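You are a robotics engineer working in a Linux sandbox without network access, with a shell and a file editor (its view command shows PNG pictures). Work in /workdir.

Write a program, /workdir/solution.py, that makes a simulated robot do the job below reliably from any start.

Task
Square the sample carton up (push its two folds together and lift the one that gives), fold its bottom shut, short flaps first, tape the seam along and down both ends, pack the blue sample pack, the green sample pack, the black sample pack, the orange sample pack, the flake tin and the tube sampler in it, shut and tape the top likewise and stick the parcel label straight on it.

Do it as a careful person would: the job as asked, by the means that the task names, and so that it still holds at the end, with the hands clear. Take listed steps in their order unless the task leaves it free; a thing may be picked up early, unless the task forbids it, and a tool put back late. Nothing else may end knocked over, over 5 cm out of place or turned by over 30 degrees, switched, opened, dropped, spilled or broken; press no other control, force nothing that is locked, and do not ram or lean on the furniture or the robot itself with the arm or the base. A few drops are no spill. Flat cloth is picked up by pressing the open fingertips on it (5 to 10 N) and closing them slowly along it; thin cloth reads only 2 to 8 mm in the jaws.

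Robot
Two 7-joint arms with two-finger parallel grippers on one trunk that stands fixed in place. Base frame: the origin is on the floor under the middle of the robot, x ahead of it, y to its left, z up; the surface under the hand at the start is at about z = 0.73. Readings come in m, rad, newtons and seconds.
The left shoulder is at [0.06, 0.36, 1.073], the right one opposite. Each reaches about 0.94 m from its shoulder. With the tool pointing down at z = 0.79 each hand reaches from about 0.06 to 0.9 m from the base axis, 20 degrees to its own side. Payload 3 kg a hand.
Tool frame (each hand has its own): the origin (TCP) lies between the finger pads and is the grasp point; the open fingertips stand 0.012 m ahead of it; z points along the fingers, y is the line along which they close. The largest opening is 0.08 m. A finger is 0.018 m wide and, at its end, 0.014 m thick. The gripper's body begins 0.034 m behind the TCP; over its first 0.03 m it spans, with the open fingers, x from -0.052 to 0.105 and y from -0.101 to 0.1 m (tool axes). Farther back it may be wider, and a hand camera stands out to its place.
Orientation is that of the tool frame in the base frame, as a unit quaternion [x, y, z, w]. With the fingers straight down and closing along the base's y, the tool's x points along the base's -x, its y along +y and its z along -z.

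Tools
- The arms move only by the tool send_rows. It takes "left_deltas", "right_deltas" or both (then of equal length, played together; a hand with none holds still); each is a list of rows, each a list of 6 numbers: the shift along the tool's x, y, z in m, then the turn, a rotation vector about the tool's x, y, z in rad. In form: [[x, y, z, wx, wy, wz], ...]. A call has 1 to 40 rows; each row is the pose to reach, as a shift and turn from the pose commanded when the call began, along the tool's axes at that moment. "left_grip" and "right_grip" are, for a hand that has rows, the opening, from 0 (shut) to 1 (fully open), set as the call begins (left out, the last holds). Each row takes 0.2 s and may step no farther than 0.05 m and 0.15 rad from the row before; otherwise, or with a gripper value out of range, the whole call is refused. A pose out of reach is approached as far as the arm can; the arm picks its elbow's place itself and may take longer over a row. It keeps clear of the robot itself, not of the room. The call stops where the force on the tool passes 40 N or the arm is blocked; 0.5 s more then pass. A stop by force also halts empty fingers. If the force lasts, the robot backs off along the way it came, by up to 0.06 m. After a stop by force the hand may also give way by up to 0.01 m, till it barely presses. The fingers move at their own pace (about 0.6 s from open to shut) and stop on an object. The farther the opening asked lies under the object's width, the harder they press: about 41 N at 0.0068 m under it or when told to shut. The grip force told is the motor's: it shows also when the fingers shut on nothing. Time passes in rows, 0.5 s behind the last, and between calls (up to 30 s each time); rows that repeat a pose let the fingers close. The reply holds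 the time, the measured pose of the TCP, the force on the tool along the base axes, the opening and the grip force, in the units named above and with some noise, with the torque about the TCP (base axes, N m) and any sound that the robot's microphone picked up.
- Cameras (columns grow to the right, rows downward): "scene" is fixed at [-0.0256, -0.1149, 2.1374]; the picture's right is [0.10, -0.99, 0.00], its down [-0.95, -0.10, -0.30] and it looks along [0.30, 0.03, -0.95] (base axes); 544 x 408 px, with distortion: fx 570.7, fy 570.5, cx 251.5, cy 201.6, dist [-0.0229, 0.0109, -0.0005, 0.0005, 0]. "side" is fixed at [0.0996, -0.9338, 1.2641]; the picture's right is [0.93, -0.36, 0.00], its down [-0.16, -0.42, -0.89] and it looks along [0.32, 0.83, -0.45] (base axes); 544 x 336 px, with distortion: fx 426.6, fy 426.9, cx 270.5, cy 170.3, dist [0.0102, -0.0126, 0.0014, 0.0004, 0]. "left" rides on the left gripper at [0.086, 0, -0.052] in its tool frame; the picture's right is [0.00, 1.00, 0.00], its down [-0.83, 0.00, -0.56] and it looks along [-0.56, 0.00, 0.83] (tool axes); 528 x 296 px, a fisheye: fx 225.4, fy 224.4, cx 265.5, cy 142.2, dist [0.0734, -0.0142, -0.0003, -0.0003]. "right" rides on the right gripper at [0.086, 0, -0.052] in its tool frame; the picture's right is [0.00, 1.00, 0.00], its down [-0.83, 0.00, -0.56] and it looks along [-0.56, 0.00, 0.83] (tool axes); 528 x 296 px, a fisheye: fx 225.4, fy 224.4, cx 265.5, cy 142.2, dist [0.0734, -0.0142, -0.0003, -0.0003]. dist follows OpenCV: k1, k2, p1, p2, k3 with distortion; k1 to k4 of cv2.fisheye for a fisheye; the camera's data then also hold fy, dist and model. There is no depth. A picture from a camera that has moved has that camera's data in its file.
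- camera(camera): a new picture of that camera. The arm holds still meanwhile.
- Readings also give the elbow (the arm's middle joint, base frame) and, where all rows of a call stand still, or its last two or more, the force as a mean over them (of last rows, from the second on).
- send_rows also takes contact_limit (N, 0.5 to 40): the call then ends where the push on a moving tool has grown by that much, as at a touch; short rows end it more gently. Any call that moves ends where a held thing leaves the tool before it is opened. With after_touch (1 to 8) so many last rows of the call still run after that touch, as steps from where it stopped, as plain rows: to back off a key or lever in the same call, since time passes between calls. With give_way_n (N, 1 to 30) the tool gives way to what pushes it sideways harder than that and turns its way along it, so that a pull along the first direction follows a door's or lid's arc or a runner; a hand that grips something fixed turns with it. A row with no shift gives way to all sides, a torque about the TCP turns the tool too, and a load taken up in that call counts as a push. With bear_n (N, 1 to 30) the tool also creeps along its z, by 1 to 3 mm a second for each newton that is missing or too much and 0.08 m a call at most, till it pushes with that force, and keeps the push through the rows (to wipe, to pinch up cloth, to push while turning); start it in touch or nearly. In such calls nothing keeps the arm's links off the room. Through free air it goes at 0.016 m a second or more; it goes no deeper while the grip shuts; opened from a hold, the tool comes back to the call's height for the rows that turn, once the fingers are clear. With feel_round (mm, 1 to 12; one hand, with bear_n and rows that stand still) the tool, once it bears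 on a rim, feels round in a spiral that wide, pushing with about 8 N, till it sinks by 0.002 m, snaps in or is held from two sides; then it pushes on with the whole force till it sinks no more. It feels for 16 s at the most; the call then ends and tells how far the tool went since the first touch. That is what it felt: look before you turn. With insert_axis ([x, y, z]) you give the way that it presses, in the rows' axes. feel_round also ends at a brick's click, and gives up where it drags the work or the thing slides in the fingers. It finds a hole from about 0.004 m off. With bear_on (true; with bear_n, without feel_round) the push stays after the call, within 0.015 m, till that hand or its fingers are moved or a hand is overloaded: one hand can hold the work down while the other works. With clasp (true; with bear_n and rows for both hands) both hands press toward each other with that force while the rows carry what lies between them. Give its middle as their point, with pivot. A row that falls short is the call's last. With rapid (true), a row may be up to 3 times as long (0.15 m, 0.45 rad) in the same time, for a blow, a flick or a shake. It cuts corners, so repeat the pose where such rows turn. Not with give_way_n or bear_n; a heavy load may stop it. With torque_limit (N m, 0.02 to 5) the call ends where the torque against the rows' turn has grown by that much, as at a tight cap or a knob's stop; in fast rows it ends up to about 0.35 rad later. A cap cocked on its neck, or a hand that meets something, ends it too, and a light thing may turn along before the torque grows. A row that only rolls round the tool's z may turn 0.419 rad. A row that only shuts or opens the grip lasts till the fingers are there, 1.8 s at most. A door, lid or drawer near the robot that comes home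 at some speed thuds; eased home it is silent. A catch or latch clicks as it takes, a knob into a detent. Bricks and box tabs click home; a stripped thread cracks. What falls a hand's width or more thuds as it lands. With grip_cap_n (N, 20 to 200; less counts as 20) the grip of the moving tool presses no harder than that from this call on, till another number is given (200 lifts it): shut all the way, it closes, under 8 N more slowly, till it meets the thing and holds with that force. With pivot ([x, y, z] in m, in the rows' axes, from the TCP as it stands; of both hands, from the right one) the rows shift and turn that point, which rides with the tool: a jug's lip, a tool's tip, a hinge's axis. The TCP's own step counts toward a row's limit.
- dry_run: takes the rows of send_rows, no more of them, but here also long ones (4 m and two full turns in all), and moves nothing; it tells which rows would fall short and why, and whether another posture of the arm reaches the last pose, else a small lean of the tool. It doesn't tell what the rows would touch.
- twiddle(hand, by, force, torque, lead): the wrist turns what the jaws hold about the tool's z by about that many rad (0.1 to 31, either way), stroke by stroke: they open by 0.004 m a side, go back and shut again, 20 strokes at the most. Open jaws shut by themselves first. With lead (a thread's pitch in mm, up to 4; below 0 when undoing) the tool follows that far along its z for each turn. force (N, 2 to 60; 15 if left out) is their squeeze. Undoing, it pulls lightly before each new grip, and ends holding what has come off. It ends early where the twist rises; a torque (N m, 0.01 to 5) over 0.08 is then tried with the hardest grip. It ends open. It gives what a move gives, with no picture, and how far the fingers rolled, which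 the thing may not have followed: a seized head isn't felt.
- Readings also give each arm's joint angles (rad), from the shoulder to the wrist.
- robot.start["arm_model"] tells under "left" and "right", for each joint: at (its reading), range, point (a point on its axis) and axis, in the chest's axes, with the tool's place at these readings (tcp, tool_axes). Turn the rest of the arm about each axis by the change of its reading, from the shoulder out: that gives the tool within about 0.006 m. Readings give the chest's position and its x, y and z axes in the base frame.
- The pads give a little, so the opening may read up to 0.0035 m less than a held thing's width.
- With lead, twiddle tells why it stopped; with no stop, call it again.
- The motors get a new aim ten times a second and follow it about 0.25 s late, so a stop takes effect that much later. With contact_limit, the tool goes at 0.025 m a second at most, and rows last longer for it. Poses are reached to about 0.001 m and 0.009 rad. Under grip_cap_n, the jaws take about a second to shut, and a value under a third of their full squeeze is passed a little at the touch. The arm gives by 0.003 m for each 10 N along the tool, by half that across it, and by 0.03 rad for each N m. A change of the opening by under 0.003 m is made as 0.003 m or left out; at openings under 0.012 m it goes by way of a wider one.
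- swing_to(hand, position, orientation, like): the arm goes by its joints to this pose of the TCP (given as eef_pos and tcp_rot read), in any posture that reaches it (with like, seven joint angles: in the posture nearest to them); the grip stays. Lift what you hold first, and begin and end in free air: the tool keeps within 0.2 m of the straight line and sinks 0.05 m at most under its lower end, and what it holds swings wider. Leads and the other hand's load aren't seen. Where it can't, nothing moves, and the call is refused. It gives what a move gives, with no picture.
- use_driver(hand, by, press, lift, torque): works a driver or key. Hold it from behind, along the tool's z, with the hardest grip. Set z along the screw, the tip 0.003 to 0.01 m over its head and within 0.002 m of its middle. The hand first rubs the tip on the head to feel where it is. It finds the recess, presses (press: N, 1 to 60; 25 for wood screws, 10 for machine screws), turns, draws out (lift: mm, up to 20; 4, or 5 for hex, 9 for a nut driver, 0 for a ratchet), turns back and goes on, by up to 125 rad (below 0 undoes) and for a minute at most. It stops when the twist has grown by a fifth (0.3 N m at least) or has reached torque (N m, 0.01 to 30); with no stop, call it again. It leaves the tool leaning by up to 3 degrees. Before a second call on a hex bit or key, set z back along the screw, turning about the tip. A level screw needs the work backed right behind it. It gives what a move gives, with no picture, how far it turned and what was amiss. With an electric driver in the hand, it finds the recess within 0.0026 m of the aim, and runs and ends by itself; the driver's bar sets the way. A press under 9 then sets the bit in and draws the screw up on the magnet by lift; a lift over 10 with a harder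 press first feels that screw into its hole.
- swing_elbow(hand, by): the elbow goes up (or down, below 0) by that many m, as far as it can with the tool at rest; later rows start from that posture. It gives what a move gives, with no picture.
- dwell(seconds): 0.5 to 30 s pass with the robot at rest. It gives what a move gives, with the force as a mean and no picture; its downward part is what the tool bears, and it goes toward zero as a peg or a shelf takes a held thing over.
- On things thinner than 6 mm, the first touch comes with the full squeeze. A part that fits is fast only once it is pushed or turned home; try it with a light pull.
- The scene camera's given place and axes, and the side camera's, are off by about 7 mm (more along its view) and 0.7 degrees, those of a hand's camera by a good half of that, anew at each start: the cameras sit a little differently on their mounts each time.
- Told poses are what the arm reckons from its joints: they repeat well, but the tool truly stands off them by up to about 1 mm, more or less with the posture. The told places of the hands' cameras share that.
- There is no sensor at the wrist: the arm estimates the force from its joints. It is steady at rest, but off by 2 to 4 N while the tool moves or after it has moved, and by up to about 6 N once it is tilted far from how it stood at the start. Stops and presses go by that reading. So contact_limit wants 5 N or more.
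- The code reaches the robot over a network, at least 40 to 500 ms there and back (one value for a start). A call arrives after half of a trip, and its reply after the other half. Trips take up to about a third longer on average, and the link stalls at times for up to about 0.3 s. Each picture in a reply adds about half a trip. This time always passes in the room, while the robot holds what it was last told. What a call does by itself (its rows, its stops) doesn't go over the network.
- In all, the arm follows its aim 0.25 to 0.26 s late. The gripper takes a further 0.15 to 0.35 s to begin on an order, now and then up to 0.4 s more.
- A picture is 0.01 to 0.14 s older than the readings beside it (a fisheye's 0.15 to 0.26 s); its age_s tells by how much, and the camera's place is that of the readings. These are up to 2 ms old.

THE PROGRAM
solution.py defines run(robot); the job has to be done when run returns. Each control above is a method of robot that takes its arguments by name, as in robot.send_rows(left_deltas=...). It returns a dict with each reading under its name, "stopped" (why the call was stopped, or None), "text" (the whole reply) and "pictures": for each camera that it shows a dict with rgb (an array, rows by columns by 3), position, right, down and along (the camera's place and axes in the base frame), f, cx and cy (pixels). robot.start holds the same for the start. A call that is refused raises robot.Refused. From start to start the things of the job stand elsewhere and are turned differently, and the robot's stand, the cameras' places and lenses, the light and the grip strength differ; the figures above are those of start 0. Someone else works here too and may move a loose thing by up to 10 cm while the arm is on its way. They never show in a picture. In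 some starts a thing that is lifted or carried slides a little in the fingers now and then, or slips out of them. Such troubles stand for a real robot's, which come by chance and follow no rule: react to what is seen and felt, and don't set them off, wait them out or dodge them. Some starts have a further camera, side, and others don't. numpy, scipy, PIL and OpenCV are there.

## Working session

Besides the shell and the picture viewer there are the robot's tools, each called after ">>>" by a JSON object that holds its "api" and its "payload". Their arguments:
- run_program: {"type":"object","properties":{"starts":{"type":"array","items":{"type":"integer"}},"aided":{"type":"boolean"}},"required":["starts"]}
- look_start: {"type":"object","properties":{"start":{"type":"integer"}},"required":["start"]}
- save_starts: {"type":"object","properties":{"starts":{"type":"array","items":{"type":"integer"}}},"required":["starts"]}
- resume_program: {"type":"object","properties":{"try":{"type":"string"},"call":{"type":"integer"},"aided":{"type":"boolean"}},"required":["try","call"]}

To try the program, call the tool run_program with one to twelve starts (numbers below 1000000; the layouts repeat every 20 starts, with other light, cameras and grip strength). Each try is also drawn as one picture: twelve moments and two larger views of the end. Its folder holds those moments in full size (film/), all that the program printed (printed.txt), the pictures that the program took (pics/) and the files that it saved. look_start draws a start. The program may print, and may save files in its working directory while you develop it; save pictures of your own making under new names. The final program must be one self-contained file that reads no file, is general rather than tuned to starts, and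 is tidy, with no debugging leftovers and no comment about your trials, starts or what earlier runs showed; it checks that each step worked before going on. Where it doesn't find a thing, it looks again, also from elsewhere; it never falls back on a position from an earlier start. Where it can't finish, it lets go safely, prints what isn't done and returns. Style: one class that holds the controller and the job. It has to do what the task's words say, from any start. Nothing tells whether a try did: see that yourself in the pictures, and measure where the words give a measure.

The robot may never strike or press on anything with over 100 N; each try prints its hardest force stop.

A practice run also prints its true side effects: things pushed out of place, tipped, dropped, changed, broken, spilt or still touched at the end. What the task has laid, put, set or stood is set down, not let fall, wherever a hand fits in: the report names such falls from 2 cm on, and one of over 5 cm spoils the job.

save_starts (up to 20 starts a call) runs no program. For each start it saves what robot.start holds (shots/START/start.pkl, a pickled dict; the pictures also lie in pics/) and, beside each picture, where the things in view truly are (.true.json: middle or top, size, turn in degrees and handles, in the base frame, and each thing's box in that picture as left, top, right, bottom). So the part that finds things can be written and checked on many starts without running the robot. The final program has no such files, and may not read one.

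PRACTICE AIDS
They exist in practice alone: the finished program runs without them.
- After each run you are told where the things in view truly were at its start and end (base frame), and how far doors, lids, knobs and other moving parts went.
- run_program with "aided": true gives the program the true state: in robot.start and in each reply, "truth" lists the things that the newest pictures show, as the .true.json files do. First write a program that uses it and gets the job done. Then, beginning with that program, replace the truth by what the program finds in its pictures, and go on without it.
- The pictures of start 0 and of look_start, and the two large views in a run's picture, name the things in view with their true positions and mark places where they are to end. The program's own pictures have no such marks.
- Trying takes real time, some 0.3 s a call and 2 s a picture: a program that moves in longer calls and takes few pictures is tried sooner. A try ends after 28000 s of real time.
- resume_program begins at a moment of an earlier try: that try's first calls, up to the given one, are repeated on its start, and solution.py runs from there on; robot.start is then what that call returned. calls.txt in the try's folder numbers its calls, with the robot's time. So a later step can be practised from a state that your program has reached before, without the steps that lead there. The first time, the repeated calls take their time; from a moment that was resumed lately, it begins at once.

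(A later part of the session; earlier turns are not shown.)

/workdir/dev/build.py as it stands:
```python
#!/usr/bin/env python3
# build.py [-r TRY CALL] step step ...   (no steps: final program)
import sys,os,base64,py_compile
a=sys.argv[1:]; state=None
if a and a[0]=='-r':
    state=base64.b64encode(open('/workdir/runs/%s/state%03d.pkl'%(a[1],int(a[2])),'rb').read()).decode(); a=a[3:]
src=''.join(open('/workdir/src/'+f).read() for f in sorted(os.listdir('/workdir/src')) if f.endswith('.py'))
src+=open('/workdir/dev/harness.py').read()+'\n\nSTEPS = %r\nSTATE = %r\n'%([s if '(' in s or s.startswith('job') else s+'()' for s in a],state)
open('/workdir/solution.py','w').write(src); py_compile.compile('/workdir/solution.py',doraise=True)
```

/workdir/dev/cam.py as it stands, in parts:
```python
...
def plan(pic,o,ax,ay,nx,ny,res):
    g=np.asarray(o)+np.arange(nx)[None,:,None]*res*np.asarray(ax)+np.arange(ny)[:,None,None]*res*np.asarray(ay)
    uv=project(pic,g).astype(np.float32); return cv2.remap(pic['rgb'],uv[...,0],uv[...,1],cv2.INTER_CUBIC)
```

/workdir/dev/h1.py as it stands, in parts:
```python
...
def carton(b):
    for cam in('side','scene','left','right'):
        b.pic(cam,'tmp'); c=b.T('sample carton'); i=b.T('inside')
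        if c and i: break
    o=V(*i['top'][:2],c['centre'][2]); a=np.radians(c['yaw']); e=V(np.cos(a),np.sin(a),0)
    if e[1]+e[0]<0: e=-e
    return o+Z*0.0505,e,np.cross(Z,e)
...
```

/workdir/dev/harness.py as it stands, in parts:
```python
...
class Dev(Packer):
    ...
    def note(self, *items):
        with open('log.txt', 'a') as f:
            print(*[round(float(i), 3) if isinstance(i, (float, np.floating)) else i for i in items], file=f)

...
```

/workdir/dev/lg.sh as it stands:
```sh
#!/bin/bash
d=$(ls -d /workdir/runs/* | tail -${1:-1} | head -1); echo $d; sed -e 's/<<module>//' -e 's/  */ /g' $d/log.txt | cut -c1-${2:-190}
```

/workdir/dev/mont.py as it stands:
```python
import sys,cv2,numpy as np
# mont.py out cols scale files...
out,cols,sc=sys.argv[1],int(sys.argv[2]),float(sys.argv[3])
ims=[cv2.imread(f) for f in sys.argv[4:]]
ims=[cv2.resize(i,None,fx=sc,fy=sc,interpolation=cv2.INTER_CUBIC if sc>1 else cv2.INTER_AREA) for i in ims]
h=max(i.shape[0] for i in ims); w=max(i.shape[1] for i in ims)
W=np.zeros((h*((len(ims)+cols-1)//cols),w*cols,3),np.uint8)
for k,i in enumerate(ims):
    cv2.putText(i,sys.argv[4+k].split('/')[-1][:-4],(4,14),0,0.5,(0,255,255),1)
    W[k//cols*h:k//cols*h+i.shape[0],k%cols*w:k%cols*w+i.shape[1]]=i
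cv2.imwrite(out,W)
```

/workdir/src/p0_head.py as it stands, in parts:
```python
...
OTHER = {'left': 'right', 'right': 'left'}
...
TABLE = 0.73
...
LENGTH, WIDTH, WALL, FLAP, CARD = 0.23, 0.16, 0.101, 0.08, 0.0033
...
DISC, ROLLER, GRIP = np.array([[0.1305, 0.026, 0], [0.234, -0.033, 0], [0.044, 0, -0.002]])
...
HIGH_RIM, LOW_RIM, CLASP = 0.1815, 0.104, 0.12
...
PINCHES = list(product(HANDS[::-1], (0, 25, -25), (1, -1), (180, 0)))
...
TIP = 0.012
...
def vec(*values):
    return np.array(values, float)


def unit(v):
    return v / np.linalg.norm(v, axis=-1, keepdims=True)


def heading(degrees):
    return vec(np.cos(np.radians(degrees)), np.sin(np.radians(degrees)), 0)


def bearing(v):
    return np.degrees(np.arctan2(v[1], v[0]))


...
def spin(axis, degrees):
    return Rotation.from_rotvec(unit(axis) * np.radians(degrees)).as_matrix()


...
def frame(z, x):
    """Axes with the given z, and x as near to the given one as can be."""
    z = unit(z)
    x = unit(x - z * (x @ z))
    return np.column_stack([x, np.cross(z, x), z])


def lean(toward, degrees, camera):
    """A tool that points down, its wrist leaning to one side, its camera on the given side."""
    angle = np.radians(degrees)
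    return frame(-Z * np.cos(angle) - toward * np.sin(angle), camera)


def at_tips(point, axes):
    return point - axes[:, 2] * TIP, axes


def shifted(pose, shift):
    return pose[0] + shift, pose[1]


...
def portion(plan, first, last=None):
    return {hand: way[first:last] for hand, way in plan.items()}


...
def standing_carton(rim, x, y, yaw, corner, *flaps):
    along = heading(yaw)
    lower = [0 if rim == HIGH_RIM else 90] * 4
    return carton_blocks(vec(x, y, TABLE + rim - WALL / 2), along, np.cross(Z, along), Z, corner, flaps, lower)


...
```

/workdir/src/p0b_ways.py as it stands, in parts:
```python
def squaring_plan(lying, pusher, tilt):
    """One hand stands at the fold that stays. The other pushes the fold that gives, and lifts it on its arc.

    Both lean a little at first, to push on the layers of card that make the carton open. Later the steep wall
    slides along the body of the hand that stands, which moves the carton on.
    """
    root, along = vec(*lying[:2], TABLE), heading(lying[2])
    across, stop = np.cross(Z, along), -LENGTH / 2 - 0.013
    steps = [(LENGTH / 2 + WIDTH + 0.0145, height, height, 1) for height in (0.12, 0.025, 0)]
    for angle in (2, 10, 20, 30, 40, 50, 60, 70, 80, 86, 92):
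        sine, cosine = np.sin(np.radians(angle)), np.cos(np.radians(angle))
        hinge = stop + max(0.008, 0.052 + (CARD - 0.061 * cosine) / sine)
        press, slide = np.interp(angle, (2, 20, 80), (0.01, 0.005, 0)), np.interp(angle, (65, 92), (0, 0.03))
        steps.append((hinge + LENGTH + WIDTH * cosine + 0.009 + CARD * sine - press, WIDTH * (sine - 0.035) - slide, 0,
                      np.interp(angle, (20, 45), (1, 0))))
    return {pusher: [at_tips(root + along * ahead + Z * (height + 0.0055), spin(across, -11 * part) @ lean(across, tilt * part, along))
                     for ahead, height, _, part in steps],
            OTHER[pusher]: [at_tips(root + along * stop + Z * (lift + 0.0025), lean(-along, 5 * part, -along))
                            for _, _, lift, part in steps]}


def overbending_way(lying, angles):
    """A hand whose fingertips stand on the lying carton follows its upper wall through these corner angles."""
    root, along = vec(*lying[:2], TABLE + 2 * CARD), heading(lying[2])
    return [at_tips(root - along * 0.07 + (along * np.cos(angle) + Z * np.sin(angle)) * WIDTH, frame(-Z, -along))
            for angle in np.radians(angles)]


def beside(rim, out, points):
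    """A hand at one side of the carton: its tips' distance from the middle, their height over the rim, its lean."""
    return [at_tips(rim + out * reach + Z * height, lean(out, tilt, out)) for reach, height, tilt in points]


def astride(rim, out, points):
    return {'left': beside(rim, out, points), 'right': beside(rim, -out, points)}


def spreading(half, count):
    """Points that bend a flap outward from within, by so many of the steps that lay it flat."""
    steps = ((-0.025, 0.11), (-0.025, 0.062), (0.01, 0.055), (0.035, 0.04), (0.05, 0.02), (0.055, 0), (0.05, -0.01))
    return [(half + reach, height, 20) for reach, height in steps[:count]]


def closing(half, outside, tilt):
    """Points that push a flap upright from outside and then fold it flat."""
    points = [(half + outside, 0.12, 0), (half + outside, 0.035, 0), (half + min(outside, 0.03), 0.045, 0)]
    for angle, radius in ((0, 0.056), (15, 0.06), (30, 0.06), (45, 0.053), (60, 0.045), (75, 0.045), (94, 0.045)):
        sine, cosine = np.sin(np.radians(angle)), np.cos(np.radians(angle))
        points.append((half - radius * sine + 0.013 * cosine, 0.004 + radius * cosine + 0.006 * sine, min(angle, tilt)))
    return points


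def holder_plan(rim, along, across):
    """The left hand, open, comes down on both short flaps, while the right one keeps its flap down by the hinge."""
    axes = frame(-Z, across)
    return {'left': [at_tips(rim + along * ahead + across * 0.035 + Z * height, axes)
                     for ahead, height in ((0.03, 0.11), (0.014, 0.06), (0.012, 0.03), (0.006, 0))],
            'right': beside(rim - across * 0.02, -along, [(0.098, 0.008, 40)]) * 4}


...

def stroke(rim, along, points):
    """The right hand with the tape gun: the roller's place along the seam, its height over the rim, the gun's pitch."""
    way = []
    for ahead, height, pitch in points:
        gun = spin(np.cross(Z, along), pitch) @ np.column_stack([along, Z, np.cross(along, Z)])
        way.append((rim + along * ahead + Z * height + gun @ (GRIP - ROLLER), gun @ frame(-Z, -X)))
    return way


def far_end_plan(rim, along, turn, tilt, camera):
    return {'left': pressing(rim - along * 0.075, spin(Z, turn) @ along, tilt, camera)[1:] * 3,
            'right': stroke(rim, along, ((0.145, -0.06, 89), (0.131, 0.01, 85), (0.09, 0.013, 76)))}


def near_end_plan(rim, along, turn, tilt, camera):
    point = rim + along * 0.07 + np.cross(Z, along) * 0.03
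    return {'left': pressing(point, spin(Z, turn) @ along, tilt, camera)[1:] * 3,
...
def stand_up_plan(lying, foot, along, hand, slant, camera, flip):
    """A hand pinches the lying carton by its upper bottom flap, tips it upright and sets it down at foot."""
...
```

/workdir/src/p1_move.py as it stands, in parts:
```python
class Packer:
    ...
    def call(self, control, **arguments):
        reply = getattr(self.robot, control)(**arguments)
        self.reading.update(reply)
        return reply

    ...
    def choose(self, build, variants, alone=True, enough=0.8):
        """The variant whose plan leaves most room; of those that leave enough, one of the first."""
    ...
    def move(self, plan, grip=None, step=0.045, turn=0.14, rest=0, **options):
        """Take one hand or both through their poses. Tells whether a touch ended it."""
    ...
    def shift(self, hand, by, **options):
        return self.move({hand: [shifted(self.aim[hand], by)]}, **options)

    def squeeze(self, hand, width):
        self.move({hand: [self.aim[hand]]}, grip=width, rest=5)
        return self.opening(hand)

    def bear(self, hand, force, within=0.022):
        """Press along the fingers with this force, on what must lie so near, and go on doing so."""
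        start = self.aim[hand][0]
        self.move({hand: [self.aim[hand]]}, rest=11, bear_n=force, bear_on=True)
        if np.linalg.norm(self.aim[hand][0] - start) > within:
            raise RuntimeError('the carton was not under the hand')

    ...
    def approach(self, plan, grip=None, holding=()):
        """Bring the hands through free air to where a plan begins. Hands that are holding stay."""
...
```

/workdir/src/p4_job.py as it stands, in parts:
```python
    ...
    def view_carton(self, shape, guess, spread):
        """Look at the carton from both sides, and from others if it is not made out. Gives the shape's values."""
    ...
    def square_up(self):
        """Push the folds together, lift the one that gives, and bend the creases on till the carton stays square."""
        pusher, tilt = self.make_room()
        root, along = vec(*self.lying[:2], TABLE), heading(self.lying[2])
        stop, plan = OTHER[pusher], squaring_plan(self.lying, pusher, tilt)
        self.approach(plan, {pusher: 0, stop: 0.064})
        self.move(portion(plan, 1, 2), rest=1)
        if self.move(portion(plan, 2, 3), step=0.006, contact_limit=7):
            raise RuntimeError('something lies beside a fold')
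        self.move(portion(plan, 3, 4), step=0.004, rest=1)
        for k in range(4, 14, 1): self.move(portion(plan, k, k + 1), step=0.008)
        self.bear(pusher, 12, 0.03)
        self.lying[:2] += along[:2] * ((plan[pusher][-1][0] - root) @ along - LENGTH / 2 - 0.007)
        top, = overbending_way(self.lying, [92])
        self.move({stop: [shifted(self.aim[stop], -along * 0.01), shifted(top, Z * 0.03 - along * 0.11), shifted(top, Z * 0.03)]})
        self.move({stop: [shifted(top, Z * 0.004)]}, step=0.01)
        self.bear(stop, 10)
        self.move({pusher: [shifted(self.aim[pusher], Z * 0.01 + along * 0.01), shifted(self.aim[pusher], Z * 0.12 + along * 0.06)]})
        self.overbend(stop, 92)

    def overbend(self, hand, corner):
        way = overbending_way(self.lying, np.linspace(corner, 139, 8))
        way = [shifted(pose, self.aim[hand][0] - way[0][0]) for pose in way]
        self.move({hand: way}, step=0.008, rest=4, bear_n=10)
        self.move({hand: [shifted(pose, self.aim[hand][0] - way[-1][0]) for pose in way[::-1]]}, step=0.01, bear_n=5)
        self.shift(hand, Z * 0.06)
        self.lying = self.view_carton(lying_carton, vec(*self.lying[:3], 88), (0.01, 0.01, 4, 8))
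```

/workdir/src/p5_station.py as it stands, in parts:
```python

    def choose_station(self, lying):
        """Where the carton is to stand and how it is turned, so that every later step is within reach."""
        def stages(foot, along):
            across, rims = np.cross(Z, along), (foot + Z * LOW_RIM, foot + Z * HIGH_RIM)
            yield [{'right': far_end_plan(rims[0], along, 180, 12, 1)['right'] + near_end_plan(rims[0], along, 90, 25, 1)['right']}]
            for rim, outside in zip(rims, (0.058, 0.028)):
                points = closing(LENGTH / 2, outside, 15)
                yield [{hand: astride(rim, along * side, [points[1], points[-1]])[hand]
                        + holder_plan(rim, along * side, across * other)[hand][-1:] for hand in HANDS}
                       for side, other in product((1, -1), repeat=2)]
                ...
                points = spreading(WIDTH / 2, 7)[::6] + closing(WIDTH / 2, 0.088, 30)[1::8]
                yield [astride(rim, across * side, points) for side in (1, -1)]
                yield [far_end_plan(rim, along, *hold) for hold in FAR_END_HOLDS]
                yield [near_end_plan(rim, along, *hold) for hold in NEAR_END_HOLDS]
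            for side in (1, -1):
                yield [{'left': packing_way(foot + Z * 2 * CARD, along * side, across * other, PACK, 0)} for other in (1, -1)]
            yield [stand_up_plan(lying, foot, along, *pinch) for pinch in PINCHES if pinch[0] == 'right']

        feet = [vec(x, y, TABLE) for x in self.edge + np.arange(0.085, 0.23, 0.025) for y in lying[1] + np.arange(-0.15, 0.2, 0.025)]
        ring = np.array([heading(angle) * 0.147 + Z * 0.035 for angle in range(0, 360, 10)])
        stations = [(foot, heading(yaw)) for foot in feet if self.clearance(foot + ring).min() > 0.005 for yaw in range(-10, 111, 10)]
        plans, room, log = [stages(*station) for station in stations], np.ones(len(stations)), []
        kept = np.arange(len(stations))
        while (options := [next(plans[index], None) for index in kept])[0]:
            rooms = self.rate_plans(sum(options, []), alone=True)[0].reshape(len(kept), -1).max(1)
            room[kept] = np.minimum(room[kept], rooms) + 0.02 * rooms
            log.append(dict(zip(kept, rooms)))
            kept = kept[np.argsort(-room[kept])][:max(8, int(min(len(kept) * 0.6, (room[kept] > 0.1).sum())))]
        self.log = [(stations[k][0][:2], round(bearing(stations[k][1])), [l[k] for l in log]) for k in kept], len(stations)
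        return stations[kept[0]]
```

>>> {"api": "resume_program", "payload": {"try": "041_start6", "call": 9, "aided": true}}

```text
start 6: the program ran to its end; ended at 27 s after 13 calls; force stops 1, the hardest at 43 N; side effects: wj carton right is still touched; wj carton left is still touched; picture: runs/046_start6/film.png
truly, at the start (base frame, m): sample carton middle [0.462, -0.043, 0.732], turned -86.0 degrees; sample pack middle [0.351, 0.16, 0.752], turned 0.0 degrees; sample carton inside top [0.417, -0.046, 0.813], turned -86.0 degrees; sample pack middle [0.439, 0.16, 0.752], turned 0.0 degrees; sample pack middle [0.527, 0.16, 0.752], turned 0.0 degrees; sample pack middle [0.615, 0.16, 0.752], turned 0.0 degrees; flake tin middle [0.402, 0.282, 0.753], turned -90.0 degrees; tube sampler middle [0.552, 0.282, 0.757], turned -90.0 degrees; parcel label middle [0.527, -0.57, 0.805], turned -89.0 degrees; sample board middle [0.482, 0.212, 0.735], turned -90.0 degrees; sample carton back top flap middle [0.564, -0.196, 0.741], turned to 0.1 degrees (shut 90.0, open 0.0); sample carton back wall middle [0.473, -0.202, 0.741], turned to 178.0 degrees (shut 90.0, open 0.0); red tape gun middle [0.509, -0.404, 0.759], turned -8.0 degrees; sample carton right wall middle [0.475, -0.237, 0.735], turned to 2.0 degrees (shut 90.0, open 0.0); muslin middle [0.663, 0.44, 0.752], its own corners [[0.67, 0.476, 0.731], [0.763, 0.472, 0.75], [0.599, 0.44, 0.772], [0.529, 0.456, 0.735]], 20% lying open; sample carton back bottom flap middle [0.382, -0.209, 0.741], turned to 0.1 degrees (shut 90.0, open 0.0)
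truly, at the end (base frame, m): sample carton middle [0.466, -0.045, 0.732], turned -87.0 degrees; sample pack middle [0.351, 0.162, 0.752], turned 1.0 degrees; sample carton inside top [0.422, -0.047, 0.814], turned -87.0 degrees; sample pack middle [0.439, 0.163, 0.752], turned 1.0 degrees; sample pack middle [0.527, 0.164, 0.752], turned 1.0 degrees; sample pack middle [0.615, 0.164, 0.752], turned 0.0 degrees; flake tin middle [0.402, 0.284, 0.753], turned -89.0 degrees; tube sampler middle [0.552, 0.286, 0.757], turned -90.0 degrees; parcel label middle [0.527, -0.57, 0.805], turned -89.0 degrees; sample carton left wall middle [0.462, 0.043, 0.809], turned to 68.8 degrees (shut 90.0, open 0.0); sample carton right wall middle [0.473, -0.19, 0.808], turned to 68.8 degrees (shut 90.0, open 0.0); sample carton left bottom flap middle [0.375, 0.039, 0.809], turned to 0.1 degrees (shut 90.0, open 0.0); sample carton left top flap middle [0.55, 0.047, 0.809], turned to 0.1 degrees (shut 90.0, open 0.0); sample carton right bottom flap middle [0.385, -0.194, 0.808], turned to -0.1 degrees (shut 90.0, open 0.0); sample board middle [0.483, 0.216, 0.735], turned -89.0 degrees; sample carton right top flap middle [0.56, -0.186, 0.808], turned to -0.1 degrees (shut 90.0, open 0.0)
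truly, parts that move: sample carton back top flap turns from 90 (shut) to 0 (open) degrees: 0.1 at the start, 0.1 to 0.1 on the way, 0.1 at the end; sample carton back wall turns from 90 (shut) to 0 (open) degrees: 178 at the start, 111.5 to 178 on the way, 111.5 at the end; sample carton right wall turns from 90 (shut) to 0 (open) degrees: 2 at the start, 2 to 68.8 on the way, 68.8 at the end; sample carton back bottom flap turns from 90 (shut) to 0 (open) degrees: 0.1 at the start, 0.1 to 0.1 on the way, 0.1 at the end; sample carton left wall turns from 90 (shut) to 0 (open) degrees: 2 at the start, 2 to 68.8 on the way, 68.8 at the end; sample carton left bottom flap turns from 90 (shut) to 0 (open) degrees: 0.1 at the start, 0.1 to 0.1 on the way, 0.1 at the end; sample carton right bottom flap turns from 90 (shut) to 0 (open) degrees: -0.1 at the start, -0.1 to -0.1 on the way, -0.1 at the end; sample carton left top flap turns from 90 (shut) to 0 (open) degrees: 0.1 at the start, 0.1 to 0.1 on the way, 0.1 at the end
mark_things() done: call 9 t=8 cpu 0.0
FAILED in square_up() RuntimeError('stopped in row 2 (right hand): the force on the tool passed its limit at 43 N (the readings are from after the stop); the commanded pose is now the measured one') [('square_up', 921), ('move', 483)]
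```

```bash
cd /workdir; dev/lg.sh | sed -e 's/ in=.*//' -e 's/ o0\.[0-9]*//g' | tail -n +8
```

```text
 T rB=0
#12 14s square_up l p[0.452 0.086 0.7447] F[-0.2 -0.9 0.5] r p[ 0.4807 -0.3298 0.747 ] F[-1.2 -1.5 3.1] 
#13 15s square_up l p[0.4515 0.0909 0.7436] F[-1.2 10.8 -0.1] r p[ 0.4797 -0.3145 0.747 ] F[ 0.1 -17.4 4. ] 
 T c=[0.463,-0.033,0.732],-87.0,0
#14 17s square_up l p[0.4516 0.0908 0.7435] F[-1.1 10.4 -0.7] r p[ 0.4796 -0.3135 0.768 ] F[ 1.2 -14.1 1.6] 
 T c=[0.463,-0.033,0.738],-87.0,3
#15 18s square_up l p[0.4515 0.091 0.7435] F[-0.7 11. -1.1] r p[ 0.479 -0.3104 0.796 ] F[ 0.3 -18.3 2.7] 
 T c=[0.463,-0.032,0.746],-87.0,7
#16 19s square_up l p[0.4517 0.0888 0.744 ] F[-2.1 5.2 -1.8] r p[ 0.4777 -0.2979 0.8215] F[ 0. -5.8 2.2] 
 T lw=30 rw=30 c=[0.464,-0.036,0.732],-87.0,0
#17 21s square_up l p[0.4516 0.0873 0.7439] F[-1.1 4.6 -1.6] r p[ 0.4752 -0.2833 0.8455] F[-0.1 -5.6 3.7] 
 T lw=41 rw=41 c=[0.463,-0.038,0.732],-87.0,0
#18 22s square_up l p[0.452 0.0871 0.7444] F[-1. 3.3 -3.1] r p[ 0.4738 -0.2649 0.8637] F[-1.9 -5.9 0.3] 
 T lw=51 rw=51
#19 23s square_up l p[0.4524 0.0888 0.7452] F[-2.1 9.6 3.5] r p[ 0.4736 -0.2579 0.8806] F[ 0.2 -9.8 1.7] 
 T c=[0.464,-0.039,0.738],-87.0,3
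#20 24s square_up l p[0.4537 0.0902 0.7473] F[-4.4 14.3 8. ] r p[ 0.4723 -0.2476 0.8865] F[ 1.1 -12.9 0.7] 
 T lw=58 rw=58 c=[0.465,-0.041,0.736],-87.0,2
#21 25s square_up l p[0.4543 0.0916 0.7497] F[-2. 20.2 12.4] r p[ 0.4716 -0.235 0.8857] F[ -0.8 -20.9 9.5] 
 T lw=67 rw=67 c=[0.465,-0.046,0.732],-87.0,0
#22 26s square_up l p[0.4558 0.0951 0.7517] F[-1.6 2.3 -2.6] r p[ 0.4727 -0.2298 0.8872] F[-0.3 -6.3 2. ] stopped in row 2 (right hand): the force on the tool passed its limi
 T lw=68 rw=68 c=[0.466,-0.045,0.732],-87.0,0
FAILED RuntimeError('stopped in row 2 (right hand): the force on the tool passed its limit at 43 N (the readings are from after the stop); the commanded pose is now the measured one')
```

```bash
cd /workdir; python3 - <<'EOF'
p=open('src/p0b_ways.py').read()
i=p.index('def overbending_way')
p='''def squaring_plan(lying, pusher, tilt):
    """One hand stands at the fold that stays. The other pushes the fold that gives, and lifts it on its arc.

    Both lean a little at first, to push on the layers of card that make the carton open. Later the steep wall
    slides along the body of the hand that stands, which moves the carton on.
    """
    root, along = vec(*lying[:2], TABLE), heading(lying[2])
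    across, stop = np.cross(Z, along), -LENGTH / 2 - 0.013
    steps = [(LENGTH / 2 + WIDTH + 0.0145, height, 0, height, 1) for height in (0.12, 0.025, 0)]
    for angle in (2, 10, 20, 30, 40, 50, 60, 70, 80, 86, 93):
        sine, cosine = np.sin(np.radians(angle)), np.cos(np.radians(angle))
        hinge = stop + max(0.008, 0.052 + (CARD - 0.061 * cosine) / sine)
        press = np.interp(angle, (2, 30, 50, 65, 93), (0.008, 0.002, 0.002, 0.005, 0.003))
        steps.append((hinge + LENGTH + WIDTH * cosine + 0.009 + CARD * sine - press, WIDTH * (sine - 0.035), press, 0,
                      np.interp(angle, (20, 45), (1, 0))))
    return {pusher: [at_tips(root + along * ahead + Z * (height + 0.0055), spin(across, -11 * part) @ lean(across, tilt * part, along))
                     for ahead, height, _, _, part in steps],
            OTHER[pusher]: [at_tips(root + along * (stop + press) + Z * (lift + 0.0025), lean(-along, 5 * part, -along))
                            for _, _, press, lift, part in steps]}


'''+p[i:]
open('src/p0b_ways.py','w').write(p)
p=open('src/p4_job.py').read()
p=p.replace("        self.bear(pusher, 12, 0.03)\n","        self.shift(pusher, -Z * 0.03, step=0.008)\n        self.bear(pusher, 24)\n")
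p=p.replace("self.lying[:2] += along[:2] * ((plan[pusher][-1][0] - root) @ along - LENGTH / 2 - 0.007)","self.lying[:2] += along[:2] * ((self.aim[pusher][0] - root) @ along - LENGTH / 2 - 0.009)")
p=p.replace("self.bear(stop, 10)","self.bear(stop, 22)")
i=p.index('    def overbend')
p=p[:i]+'''    def overbend(self, hand, corner):
        for first, last, force in ((corner, 110, 22), (110, 139, 12), (139, 100, 6)):
            way = overbending_way(self.lying, np.linspace(first, last, 4))
            self.move({hand: [shifted(pose, self.aim[hand][0] - way[0][0]) for pose in way[1:]]}, step=0.008, rest=2, bear_n=force)
        self.shift(hand, Z * 0.06, step=0.015)
        self.lying = self.view_carton(lying_carton, vec(*self.lying[:3], 88), (0.01, 0.01, 4, 8))
'''
open('src/p4_job.py','w').write(p)
EOF
dev/build.py -r 041_start6 9 mark_things square_up
```

```text
(no output)
```

>>> {"api": "resume_program", "payload": {"try": "041_start6", "call": 9, "aided": true}}

```text
start 6: the program ran to its end; ended at 55 s after 27 calls; force stops 0; side effects: none; picture: runs/047_start6/film.png
truly, at the start (base frame, m): sample carton middle [0.462, -0.043, 0.732], turned -86.0 degrees; sample pack middle [0.351, 0.16, 0.752], turned 0.0 degrees; sample carton inside top [0.417, -0.046, 0.813], turned -86.0 degrees; sample pack middle [0.439, 0.16, 0.752], turned 0.0 degrees; sample pack middle [0.527, 0.16, 0.752], turned 0.0 degrees; sample pack middle [0.615, 0.16, 0.752], turned 0.0 degrees; flake tin middle [0.402, 0.282, 0.753], turned -90.0 degrees; tube sampler middle [0.552, 0.282, 0.757], turned -90.0 degrees; parcel label middle [0.527, -0.57, 0.805], turned -89.0 degrees; sample board middle [0.482, 0.212, 0.735], turned -90.0 degrees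; sample carton back top flap middle [0.564, -0.196, 0.741], turned to 0.1 degrees (shut 90.0, open 0.0); sample carton back wall middle [0.473, -0.202, 0.741], turned to 178.0 degrees (shut 90.0, open 0.0); red tape gun middle [0.509, -0.404, 0.759], turned -8.0 degrees; sample carton right wall middle [0.475, -0.237, 0.735], turned to 2.0 degrees (shut 90.0, open 0.0); muslin middle [0.663, 0.44, 0.752], its own corners [[0.67, 0.476, 0.731], [0.763, 0.472, 0.75], [0.599, 0.44, 0.772], [0.529, 0.456, 0.735]], 20% lying open; sample carton back bottom flap middle [0.382, -0.209, 0.741], turned to 0.1 degrees (shut 90.0, open 0.0)
truly, at the end (base frame, m): sample carton middle [0.467, -0.204, 0.732], turned -88.0 degrees; sample pack middle [0.35, 0.163, 0.752], turned 0.0 degrees; sample carton inside top [0.422, -0.206, 0.813], turned -88.0 degrees; sample pack middle [0.438, 0.164, 0.752], turned 0.0 degrees; sample pack middle [0.527, 0.164, 0.752], turned 0.0 degrees; sample pack middle [0.614, 0.164, 0.752], turned 0.0 degrees; flake tin middle [0.402, 0.284, 0.753], turned -90.0 degrees; tube sampler middle [0.552, 0.285, 0.757], turned -90.0 degrees; parcel label middle [0.527, -0.57, 0.805], turned -89.0 degrees; sample carton back bottom flap middle [0.376, -0.206, 0.895], turned to 0.2 degrees (shut 90.0, open 0.0); sample carton back wall middle [0.467, -0.203, 0.895], turned to 89.6 degrees (shut 90.0, open 0.0); sample carton back top flap middle [0.558, -0.2, 0.895], turned to 0.2 degrees (shut 90.0, open 0.0); sample carton left bottom flap middle [0.375, -0.09, 0.814], turned to 0.4 degrees (shut 90.0, open 0.0); sample carton left wall middle [0.463, -0.087, 0.814], turned to 90.4 degrees (shut 90.0, open 0.0); sample carton right bottom flap middle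 [0.384, -0.324, 0.814], turned to -0.1 degrees (shut 90.0, open 0.0); sample carton right wall middle [0.471, -0.32, 0.814], turned to 90.4 degrees (shut 90.0, open 0.0)
truly, parts that move: sample carton back top flap turns from 90 (shut) to 0 (open) degrees: 0.1 at the start, 0.1 to 0.2 on the way, 0.2 at the end; sample carton back wall turns from 90 (shut) to 0 (open) degrees: 178 at the start, 45 to 178 on the way, 89.6 at the end; sample carton right wall turns from 90 (shut) to 0 (open) degrees: 2 at the start, 2 to 135 on the way, 90.4 at the end; sample carton back bottom flap turns from 90 (shut) to 0 (open) degrees: 0.1 at the start, 0.1 to 0.2 on the way, 0.2 at the end; sample carton left wall turns from 90 (shut) to 0 (open) degrees: 2 at the start, 2 to 135 on the way, 90.4 at the end; sample carton left bottom flap turns from 90 (shut) to 0 (open) degrees: 0.1 at the start, 0.1 to 0.5 on the way, 0.4 at the end; sample carton right bottom flap turns from 90 (shut) to 0 (open) degrees: -0.1 at the start, -0.1 to -0.1 on the way, -0.1 at the end; sample carton left top flap turns from 90 (shut) to 0 (open) degrees: 0.1 at the start, 0.1 to 1.2 on the way, 1.1 at the end
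mark_things() done: call 9 t=8 cpu 0.0
square_up() done: call 36 t=54 cpu 1.6
```

```bash
cd /workdir; dev/lg.sh | sed -e 's/ in=.*//' -e 's/ o0\.[0-9]*//g' | tail -n +10
```

```text
#13 15s square_up l p[0.4529 0.0866 0.7435] F[-1.8 20.6 1.9] r p[ 0.4797 -0.3194 0.7469] F[ 1.6 -23.8 4.6] 
 T c=[0.462,-0.038,0.732],-86.0,0
#14 16s square_up l p[0.453 0.0869 0.7435] F[-2.3 18.7 0.8] r p[ 0.4791 -0.3167 0.7691] F[ 1.4 -18.3 3.1] 
 T lw=10 rw=10 c=[0.462,-0.037,0.732],-86.0,0
#15 18s square_up l p[0.4529 0.087 0.7434] F[-1.8 13.6 0.9] r p[ 0.479 -0.3102 0.7956] F[ 0.8 -13.2 4.6] 
 T lw=20 rw=20 c=[0.462,-0.038,0.732],-86.0,0
#16 19s square_up l p[0.453 0.0866 0.7436] F[-0.5 7.3 -0.3] r p[ 0.4769 -0.3003 0.8215] F[-0.2 -8.6 3.2] 
 T lw=30 rw=30
#17 21s square_up l p[0.452 0.0848 0.7436] F[-1.7 4.5 -1. ] r p[ 0.4752 -0.2854 0.8452] F[ 0.8 -6.5 4. ] 
 T lw=41 rw=41 c=[0.462,-0.04,0.732],-86.0,0
#18 22s square_up l p[0.4527 0.0849 0.744 ] F[ 0.1 5.5 -1.3] r p[ 0.4736 -0.2664 0.8645] F[-2.4 -7.6 0.3] 
 T lw=51 rw=51 c=[0.462,-0.041,0.732],-86.0,0
#19 23s square_up l p[0.4539 0.0851 0.7461] F[-1.9 13.7 7.4] r p[ 0.4733 -0.2565 0.8801] F[ 0.3 -12. 1. ] 
 T lw=56 rw=56 c=[0.463,-0.045,0.735],-87.0,2
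#20 24s square_up l p[0.4549 0.0851 0.7493] F[-2.2 17.3 12.7] r p[ 0.4719 -0.2444 0.8922] F[ -0.3 -13.9 0.6] 
 T lw=63 rw=63 c=[0.464,-0.052,0.736],-87.0,2
#21 26s square_up l p[0.4557 0.0862 0.7517] F[-3. 21.4 17.8] r p[ 0.4705 -0.229 0.8991] F[ -0.7 -14.2 0.2] 
 T lw=73 rw=73 c=[0.465,-0.06,0.734],-87.0,1
#22 27s square_up l p[0.4531 0.0826 0.7445] F[-0.4 4.3 1.6] r p[ 0.4708 -0.2159 0.9015] F[-0.5 -3.9 1.8] 
 T lw=88 rw=88 c=[0.465,-0.085,0.732],-87.0,0
#23 28s square_up l p[0.4529 0.0833 0.7438] F[-0.3 4.5 -0.3] r p[ 0.4702 -0.206 0.9019] F[-0.1 -7.2 2.9] 
 T lw=85 rw=85 c=[0.466,-0.093,0.753],-86.0,11
#24 29s square_up r p[ 0.4698 -0.2057 0.8713] F[ 0.3 -10.3 2.1] 
 T lw=97 rw=97 c=[0.465,-0.095,0.732],-87.0,0
#25 32s bear<square_up r p[ 0.4711 -0.2048 0.8561] F[ -1.8 -12.3 22.4] 
 T lw=99 rw=99 c=[0.466,-0.094,0.732],-87.0,0
#26 34s square_up l p[ 0.4577 -0.0063 0.9384] F[-0.4 0.4 -1.4] 
 T bB=0 bT=0 lw=100 rw=100 c=[0.466,-0.092,0.732],-87.0,0
#27 36s square_up l p[ 0.4576 -0.0062 0.9123] F[-1. -0.1 0.8] 
 T
#28 38s bear<square_up l p[ 0.4579 -0.0065 0.9066] F[-4.6 4.4 21.3] 
#29 41s square_up r p[ 0.4735 -0.2619 0.9586] F[-1.7 -0.6 3.1] 
 T lw=99 rw=99
#30 43s overbend<square_up l p[0.4557 0.0432 0.8785] F[-0.6 1.2 5.8] 
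 T lw=126 rw=126 c=[0.468,-0.109,0.732],-86.0,0
#31 47s overbend<square_up l p[0.4518 0.1087 0.8208] F[ 0.3 -0.9 7.9] 
 T lT=1 lw=135 c=[0.466,-0.106,0.788],-87.0,29
#32 51s overbend<square_up l p[0.4572 0.0158 0.8324] F[-1. 0.7 1.4] 
 T rw=135 c=[0.467,-0.195,0.775],-88.0,22
#33 52s overbend<square_up l p[0.4562 0.0161 0.8918] F[-0.5 -0.7 -0.9] 
 T lw=96 rw=96 c=[0.467,-0.204,0.732],-88.0,0
choose (120, 240) 1.0 1.0
#34 54s glide<approach<look l p[0.3976 0.0259 1.0761] F[-1.3 -1.2 -0.3] r p[ 0.3974 -0.1903 1.0569] F[-1.9 -2.9 1.1] 
 T lw=90 rw=90
#35 54s picture<look<view_carton left 
#36 54s picture<look<view_carton right 
refit [ 0.4635 -0.2029 -88.4356 88.4017] 0.782
```

```bash
cd /workdir; ls runs/02[1-9]*/p_h[0-3].png | tr '\n' ' '; f=$(ls runs/02[1-6]*/p_h[0-2].png | head -2); python3 dev/mont.py v/a.png 2 1 $f; grep -h "^pinch" runs/01[0-2]*/printed.txt | cut -c1-200
```

```text
runs/022_start6/p_h0.png runs/022_start6/p_h1.png runs/022_start6/p_h2.png runs/022_start6/p_h3.png pinch t=91.0 | r p[ 0.3291 -0.1014  0.9771] err[-17.9274  -0.3533  82.1   ] 35.3d F[-1.4  0.2  0.3] o0.0000
pinch t=98.6 | r p[ 0.3476 -0.1009  0.8947] err[ 0.5726  0.1467 -0.3   ] 0.2d F[-0.5  0.4  5.1] o0.0030
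```

View /workdir/v/a.png

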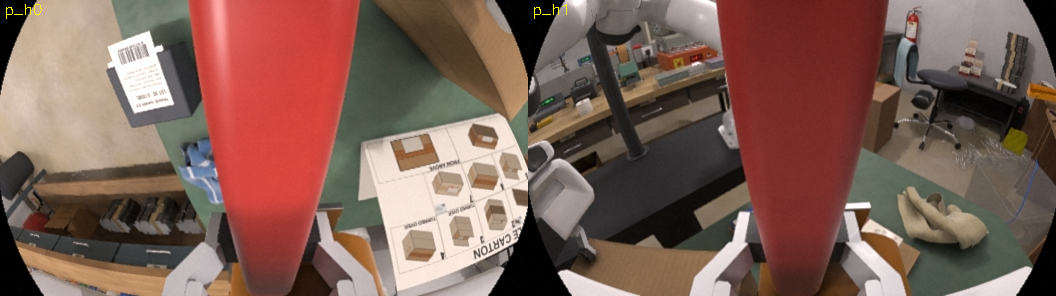

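```bash
cd /workdir; python3 - <<'EOF'
p=open('src/p0b_ways.py').read()
i=p.index('def overbending_way'); j=p.index('def beside')
p=p[:i]+p[j:]
p=p.replace("""        steps.append((hinge + LENGTH + WIDTH * cosine + 0.009 + CARD * sine - press, WIDTH * (sine - 0.035), press, 0,
                      np.interp(angle, (20, 45), (1, 0))))""","""        height = WIDTH * (sine - 0.035) - np.interp(angle, (86, 93), (0, 0.032))
        steps.append((hinge + LENGTH + WIDTH * cosine + 0.009 + CARD * sine - press, height, press, 0, np.interp(angle, (20, 45), (1, 0))))""")
i=p.index('def closing'); j=p.index('def holder_plan')
p=p[:i]+'''def closing(half, outside, tilt):
    """Points that push a flap upright from outside and then fold it flat."""
    points = [(half + outside, 0.12, 0), (half + outside, 0.035, 0), (half + min(outside, 0.03), 0.045, 0)]
    for angle, radius in ((0, 0.056), (15, 0.06), (30, 0.06), (45, 0.053), (60, 0.045), (75, 0.045), (94, 0.045)):
        sine, cosine = np.sin(np.radians(angle)), np.cos(np.radians(angle))
        points.append((half - radius * sine + 0.013 * cosine, 0.004 + radius * cosine + 0.006 * sine, min(angle, tilt)))
    return points


'''+p[j:]
i=p.index('def stroke'); j=p.index('def far_end_plan')
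p=p[:i]+'''def stroke(rim, along, points):
    """The right hand with the tape gun: the roller's place along the seam, its height over the rim, the gun's pitch."""
    way = []
    for ahead, height, pitch in points:
        gun = spin(np.cross(Z, along), pitch) @ np.column_stack([along, Z, np.cross(along, Z)])
        way.append((rim + along * ahead + Z * height + gun @ (GRIP - ROLLER), gun @ frame(-Z, -X)))
    return way


def rolling(ahead, height, normal, pitch, force=7):
    """The point of a stroke at which the roller presses on a face of the shut carton. The wrist gives across the gun."""
    out, soft = heading(normal)[:2], heading(80 - pitch)[:2]
    return *(vec(ahead, height) + out * (0.0125 - 0.00025 * force) - soft * (soft @ out) * 0.00115 * force), pitch


'''+p[j:]
open('src/p0b_ways.py','w').write(p)

p=open('src/p4_job.py').read()
i=p.index("        for k in range(4, 14, 1)")
p=p[:i]+'''        self.move(portion(plan, 4), step=0.008)
        self.bear(pusher, 24)
        top = shifted((self.aim[pusher][0], frame(-Z, -along)), -along * 0.125)
        top[0][2] = TABLE + WIDTH + 2 * CARD + TIP
        self.move({stop: [shifted(self.aim[stop], -along * 0.015), shifted(top, Z * 0.03 - along * 0.19), shifted(top, Z * 0.03)]})
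        self.move({stop: [shifted(top, Z * 0.003)]}, step=0.01)
        self.bear(stop, 22)
        self.move({pusher: [shifted(self.aim[pusher], Z * 0.01 + along * 0.01), shifted(self.aim[pusher], Z * 0.12 + along * 0.06)]})
        self.lying[:2] += along[:2] * ((top[0] - root) @ along + 0.014)
        self.overbend(stop, 99)

    def overbend(self, hand, corner):
        """With the fingertips on the upper wall, bend the carton on as far as it goes, and let it spring back."""
        def way(angles, lifts):
            return [shifted(start, (along * np.cos(angle) + Z * np.sin(angle) - slant) * WIDTH + Z * lift)
                    for angle, lift in zip(np.radians(angles), lifts)]

        start, along = self.aim[hand], heading(self.lying[2])
        slant = along * np.cos(np.radians(corner)) + Z * np.sin(np.radians(corner))
        self.move({hand: way(np.linspace(corner, 135, 6), np.linspace(0, 0.001, 6))}, step=0.008, rest=20)
        self.move({hand: way((128, 120, 110, 100, 100), (0.002, 0.004, 0.007, 0.01, 0.06))}, step=0.01)
        self.lying = self.view_carton(lying_carton, vec(*self.lying[:3], 90), (0.01, 0.01, 4, 8))

    def stand_up(self):
        """Stand the squared carton on its top flaps where every later step is within reach."""
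        foot, along = self.choose_station(self.lying)
        self.note('station', foot, bearing(along))
        (hand, way), = stand_up_plan(self.lying, foot, along, *self.choose(
            lambda *pinch: stand_up_plan(self.lying, foot, along, *pinch), PINCHES)).items()
        self.approach({hand: way}, 0.032)
        self.move({hand: way[1:2]})
        self.move({hand: way[2:3]}, step=0.015, rest=1)
        if self.squeeze(hand, 0) < 0.001:
            raise RuntimeError('the flap was not caught')
        self.move({hand: way[3:-1]}, step=0.025, turn=0.1)
        self.move({hand: way[-1:]}, step=0.008, rest=1)
        self.squeeze(hand, 0.032)
        self.shift(hand, -self.aim[hand][1][:, 2] * 0.05)
        self.rim_height, self.standing = HIGH_RIM, vec(*foot[:2], bearing(along), 90, 0, 0, 0, 0)
        self.see_carton()

    # ------------------------------------------------------------------ folding

    def carton_shape(self, *values):
        return standing_carton(self.rim_height, *values)

    def carton_axes(self):
        """The middle of the standing carton's rim, and the directions along and across its seam."""
        along = heading(self.standing[2])
        return vec(*self.standing[:2], TABLE + self.rim_height), along, np.cross(Z, along)

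    def see_carton(self, flaps=None):
        guess = self.standing if flaps is None else np.r_[self.standing[:4], flaps]
        self.standing = self.view_carton(self.carton_shape, guess, (0.01, 0.01, 4, 3, 10, 10, 10, 10))
        return self.carton_axes()

    def work_astride(self, out, points, hold, leave):
        """Both hands go through the points on either side of the carton, stay for some seconds, and leave."""
        rim = self.carton_axes()[0]
        side, = self.choose(lambda sign: astride(rim, out * sign, points), zip((1, -1)))
        plan = astride(rim, out * side, points)
        self.approach(plan, 0.048)
        self.move(portion(plan, 1, 2), step=0.02)
        self.move(portion(plan, 2), step=0.008)
        self.call('dwell', seconds=hold)
        if leave:
            self.move(astride(rim, out * side, leave), step=0.03)
        return out * side

    def spread_long_flaps(self):
        across = self.carton_axes()[2]
        self.work_astride(across, spreading(WIDTH / 2, 7), 1, [(0.135, 0.13, 20)])
        self.see_carton([-48, self.standing[5], -48, self.standing[7]])

    def fold(self):
        """Fold the short flaps in, and the long ones over them."""
        rim, along, across = self.carton_axes()
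        bottom = self.rim_height == HIGH_RIM
        points = closing(LENGTH / 2, 0.028 if bottom else 0.058, 15) + [(0.074, -0.028 if bottom else -0.008, 15)]
        along = self.work_astride(along, points, 8, None)
        side, = self.choose(lambda sign: {hand: holder_plan(rim, along, across * sign)[hand] + way for hand, way
                                          in astride(rim, across * sign, closing(WIDTH / 2, 0.088, 35)[1::8]).items()}, zip((1, -1)))
        across = across * side
        holder, closers = holder_plan(rim, along, across), astride(rim, across, closing(WIDTH / 2, 0.088, 35))
        self.move(astride(rim, along, [(0.085, 0.008, 25)]), step=0.01)
        self.move({'right': holder['right'][:1]}, step=0.01)
        self.move({'left': beside(rim, along, [(0.095, 0.06, 15), (0.11, 0.12, 0)]) + holder['left'][:2]}, 0.08)
        self.move({'left': holder['left'][2:]}, step=0.008, rest=1)
        self.move({'right': beside(rim, -along, [(0.13, 0.07, 40), (0.19, 0.12, 20)])
                   + beside(rim, unit(-along - across), [(0.22, 0.12, 10)]) + closers['right'][:2]})
        self.move({'right': closers['right'][2:]}, step=0.008, rest=1)
        self.move({'left': [shifted(holder['left'][-1], across * 0.01 + Z * 0.11)] + closers['left'][:2]}, 0.048, step=0.03)
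        self.move({'left': closers['left'][2:]}, step=0.008)
        self.call('dwell', seconds=10)
        self.move(astride(rim, across, [(0.05, 0.05, 30), (0.1, 0.14, 30)]), step=0.02)
        self.see_carton([45, 90, 45, 90])
'''
open('src/p4_job.py','w').write(p)
p=open('src/p5_station.py').read()
p=p.replace("feet = [vec(x, y, TABLE) for x in self.edge + np.arange(0.085, 0.23, 0.025) for y in lying[1] + np.arange(-0.15, 0.2, 0.025)]",
"board, gun = self.places['board'], self.places['gun']\n        feet = [vec(x, y, TABLE) for x in board[0] + np.arange(-0.075, 0.07, 0.025) for y in np.arange(board[1] - 0.25, gun[1] + 0.2, -0.025)]")
p=p.replace("    def choose_station","\n    def choose_station")
p=p.replace("        self.log = [","        self.note('stations', len(stations), [l[kept[0]].round(2) for l in log])\n        self.log = [")
open('src/p5_station.py','w').write(p)
EOF
dev/build.py -r 041_start6 9 mark_things square_up stand_up spread_long_flaps fold
```

```text
(no output)
```

>>> {"api": "resume_program", "payload": {"try": "041_start6", "call": 9, "aided": true}}

```text
start 6: the program ran to its end; ended at 144 s after 44 calls; force stops 0; side effects: wj carton left bottom is still touched; wj carton right bottom is still touched; picture: runs/048_start6/film.png
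truly, at the start (base frame, m): sample carton middle [0.462, -0.043, 0.732], turned -86.0 degrees; sample pack middle [0.351, 0.16, 0.752], turned 0.0 degrees; sample carton inside top [0.417, -0.046, 0.813], turned -86.0 degrees; sample pack middle [0.439, 0.16, 0.752], turned 0.0 degrees; sample pack middle [0.527, 0.16, 0.752], turned 0.0 degrees; sample pack middle [0.615, 0.16, 0.752], turned 0.0 degrees; flake tin middle [0.402, 0.282, 0.753], turned -90.0 degrees; tube sampler middle [0.552, 0.282, 0.757], turned -90.0 degrees; parcel label middle [0.527, -0.57, 0.805], turned -89.0 degrees; sample board middle [0.482, 0.212, 0.735], turned -90.0 degrees; sample carton back top flap middle [0.564, -0.196, 0.741], turned to 0.1 degrees (shut 90.0, open 0.0); sample carton back wall middle [0.473, -0.202, 0.741], turned to 178.0 degrees (shut 90.0, open 0.0); red tape gun middle [0.509, -0.404, 0.759], turned -8.0 degrees; sample carton right wall middle [0.475, -0.237, 0.735], turned to 2.0 degrees (shut 90.0, open 0.0); muslin middle [0.663, 0.44, 0.752], its own corners [[0.67, 0.476, 0.731], [0.763, 0.472, 0.75], [0.599, 0.44, 0.772], [0.529, 0.456, 0.735]], 20% lying open; sample carton back bottom flap middle [0.382, -0.209, 0.741], turned to 0.1 degrees (shut 90.0, open 0.0)
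truly, at the end (base frame, m): sample carton middle [0.35, -0.082, 0.861], turned -90.0 degrees; sample pack middle [0.349, 0.167, 0.752], turned 0.0 degrees; sample carton inside top [0.432, -0.082, 0.906], turned -90.0 degrees; sample pack middle [0.437, 0.167, 0.752], turned 0.0 degrees; sample pack middle [0.525, 0.167, 0.752], turned 0.0 degrees; sample pack middle [0.613, 0.166, 0.752], turned 0.0 degrees; flake tin middle [0.402, 0.288, 0.753], turned -90.0 degrees; tube sampler middle [0.552, 0.287, 0.757], turned -90.0 degrees; parcel label middle [0.527, -0.57, 0.805], turned -89.0 degrees; sample carton left bottom flap middle [0.429, -0.009, 0.91], turned to 88.2 degrees (shut 90.0, open 0.0); sample carton back wall middle [0.513, -0.088, 0.861], turned to 92.4 degrees (shut 90.0, open 0.0); sample carton back bottom flap middle [0.547, -0.087, 0.935], turned to -55.4 degrees (shut 90.0, open 0.0); sample carton right bottom flap middle [0.434, -0.161, 0.909], turned to 88.8 degrees (shut 90.0, open 0.0); sample carton left wall middle [0.431, 0.032, 0.861], turned to 87.6 degrees (shut 90.0, open 0.0); sample carton front bottom flap middle [0.316, -0.083, 0.935], turned to -56.0 degrees (shut 90.0, open 0.0); sample carton right wall middle [0.433, -0.202, 0.861], turned to 87.6 degrees (shut 90.0, open 0.0)
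truly, parts that move: sample carton back top flap turns from 90 (shut) to 0 (open) degrees: 0.1 at the start, 0.1 to 0.3 on the way, 0.3 at the end; sample carton back wall turns from 90 (shut) to 0 (open) degrees: 178 at the start, 45 to 178 on the way, 92.4 at the end; sample carton right wall turns from 90 (shut) to 0 (open) degrees: 2 at the start, 2 to 135 on the way, 87.6 at the end; sample carton back bottom flap turns from 90 (shut) to 0 (open) degrees: 0.1 at the start, -103.7 to 0.1 on the way, -55.4 at the end; sample carton left wall turns from 90 (shut) to 0 (open) degrees: 2 at the start, 2 to 135 on the way, 87.6 at the end; sample carton left bottom flap turns from 90 (shut) to 0 (open) degrees: 0.1 at the start, 0.1 to 128.9 on the way, 88.2 at the end; sample carton right bottom flap turns from 90 (shut) to 0 (open) degrees: -0.1 at the start, -0.1 to 128.5 on the way, 88.8 at the end; sample carton left top flap turns from 90 (shut) to 0 (open) degrees: 0.1 at the start, 0.1 to 0.1 on the way, 0.1 at the end
mark_things() done: call 9 t=8 cpu 0.0
square_up() done: call 24 t=48 cpu 1.0
stand_up() done: call 36 t=94 cpu 18.4
spread_long_flaps() done: call 44 t=113 cpu 0.6
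FAILED in fold() RuntimeError('a pose was out of reach') [('fold', 1008), ('move', 482)]
```

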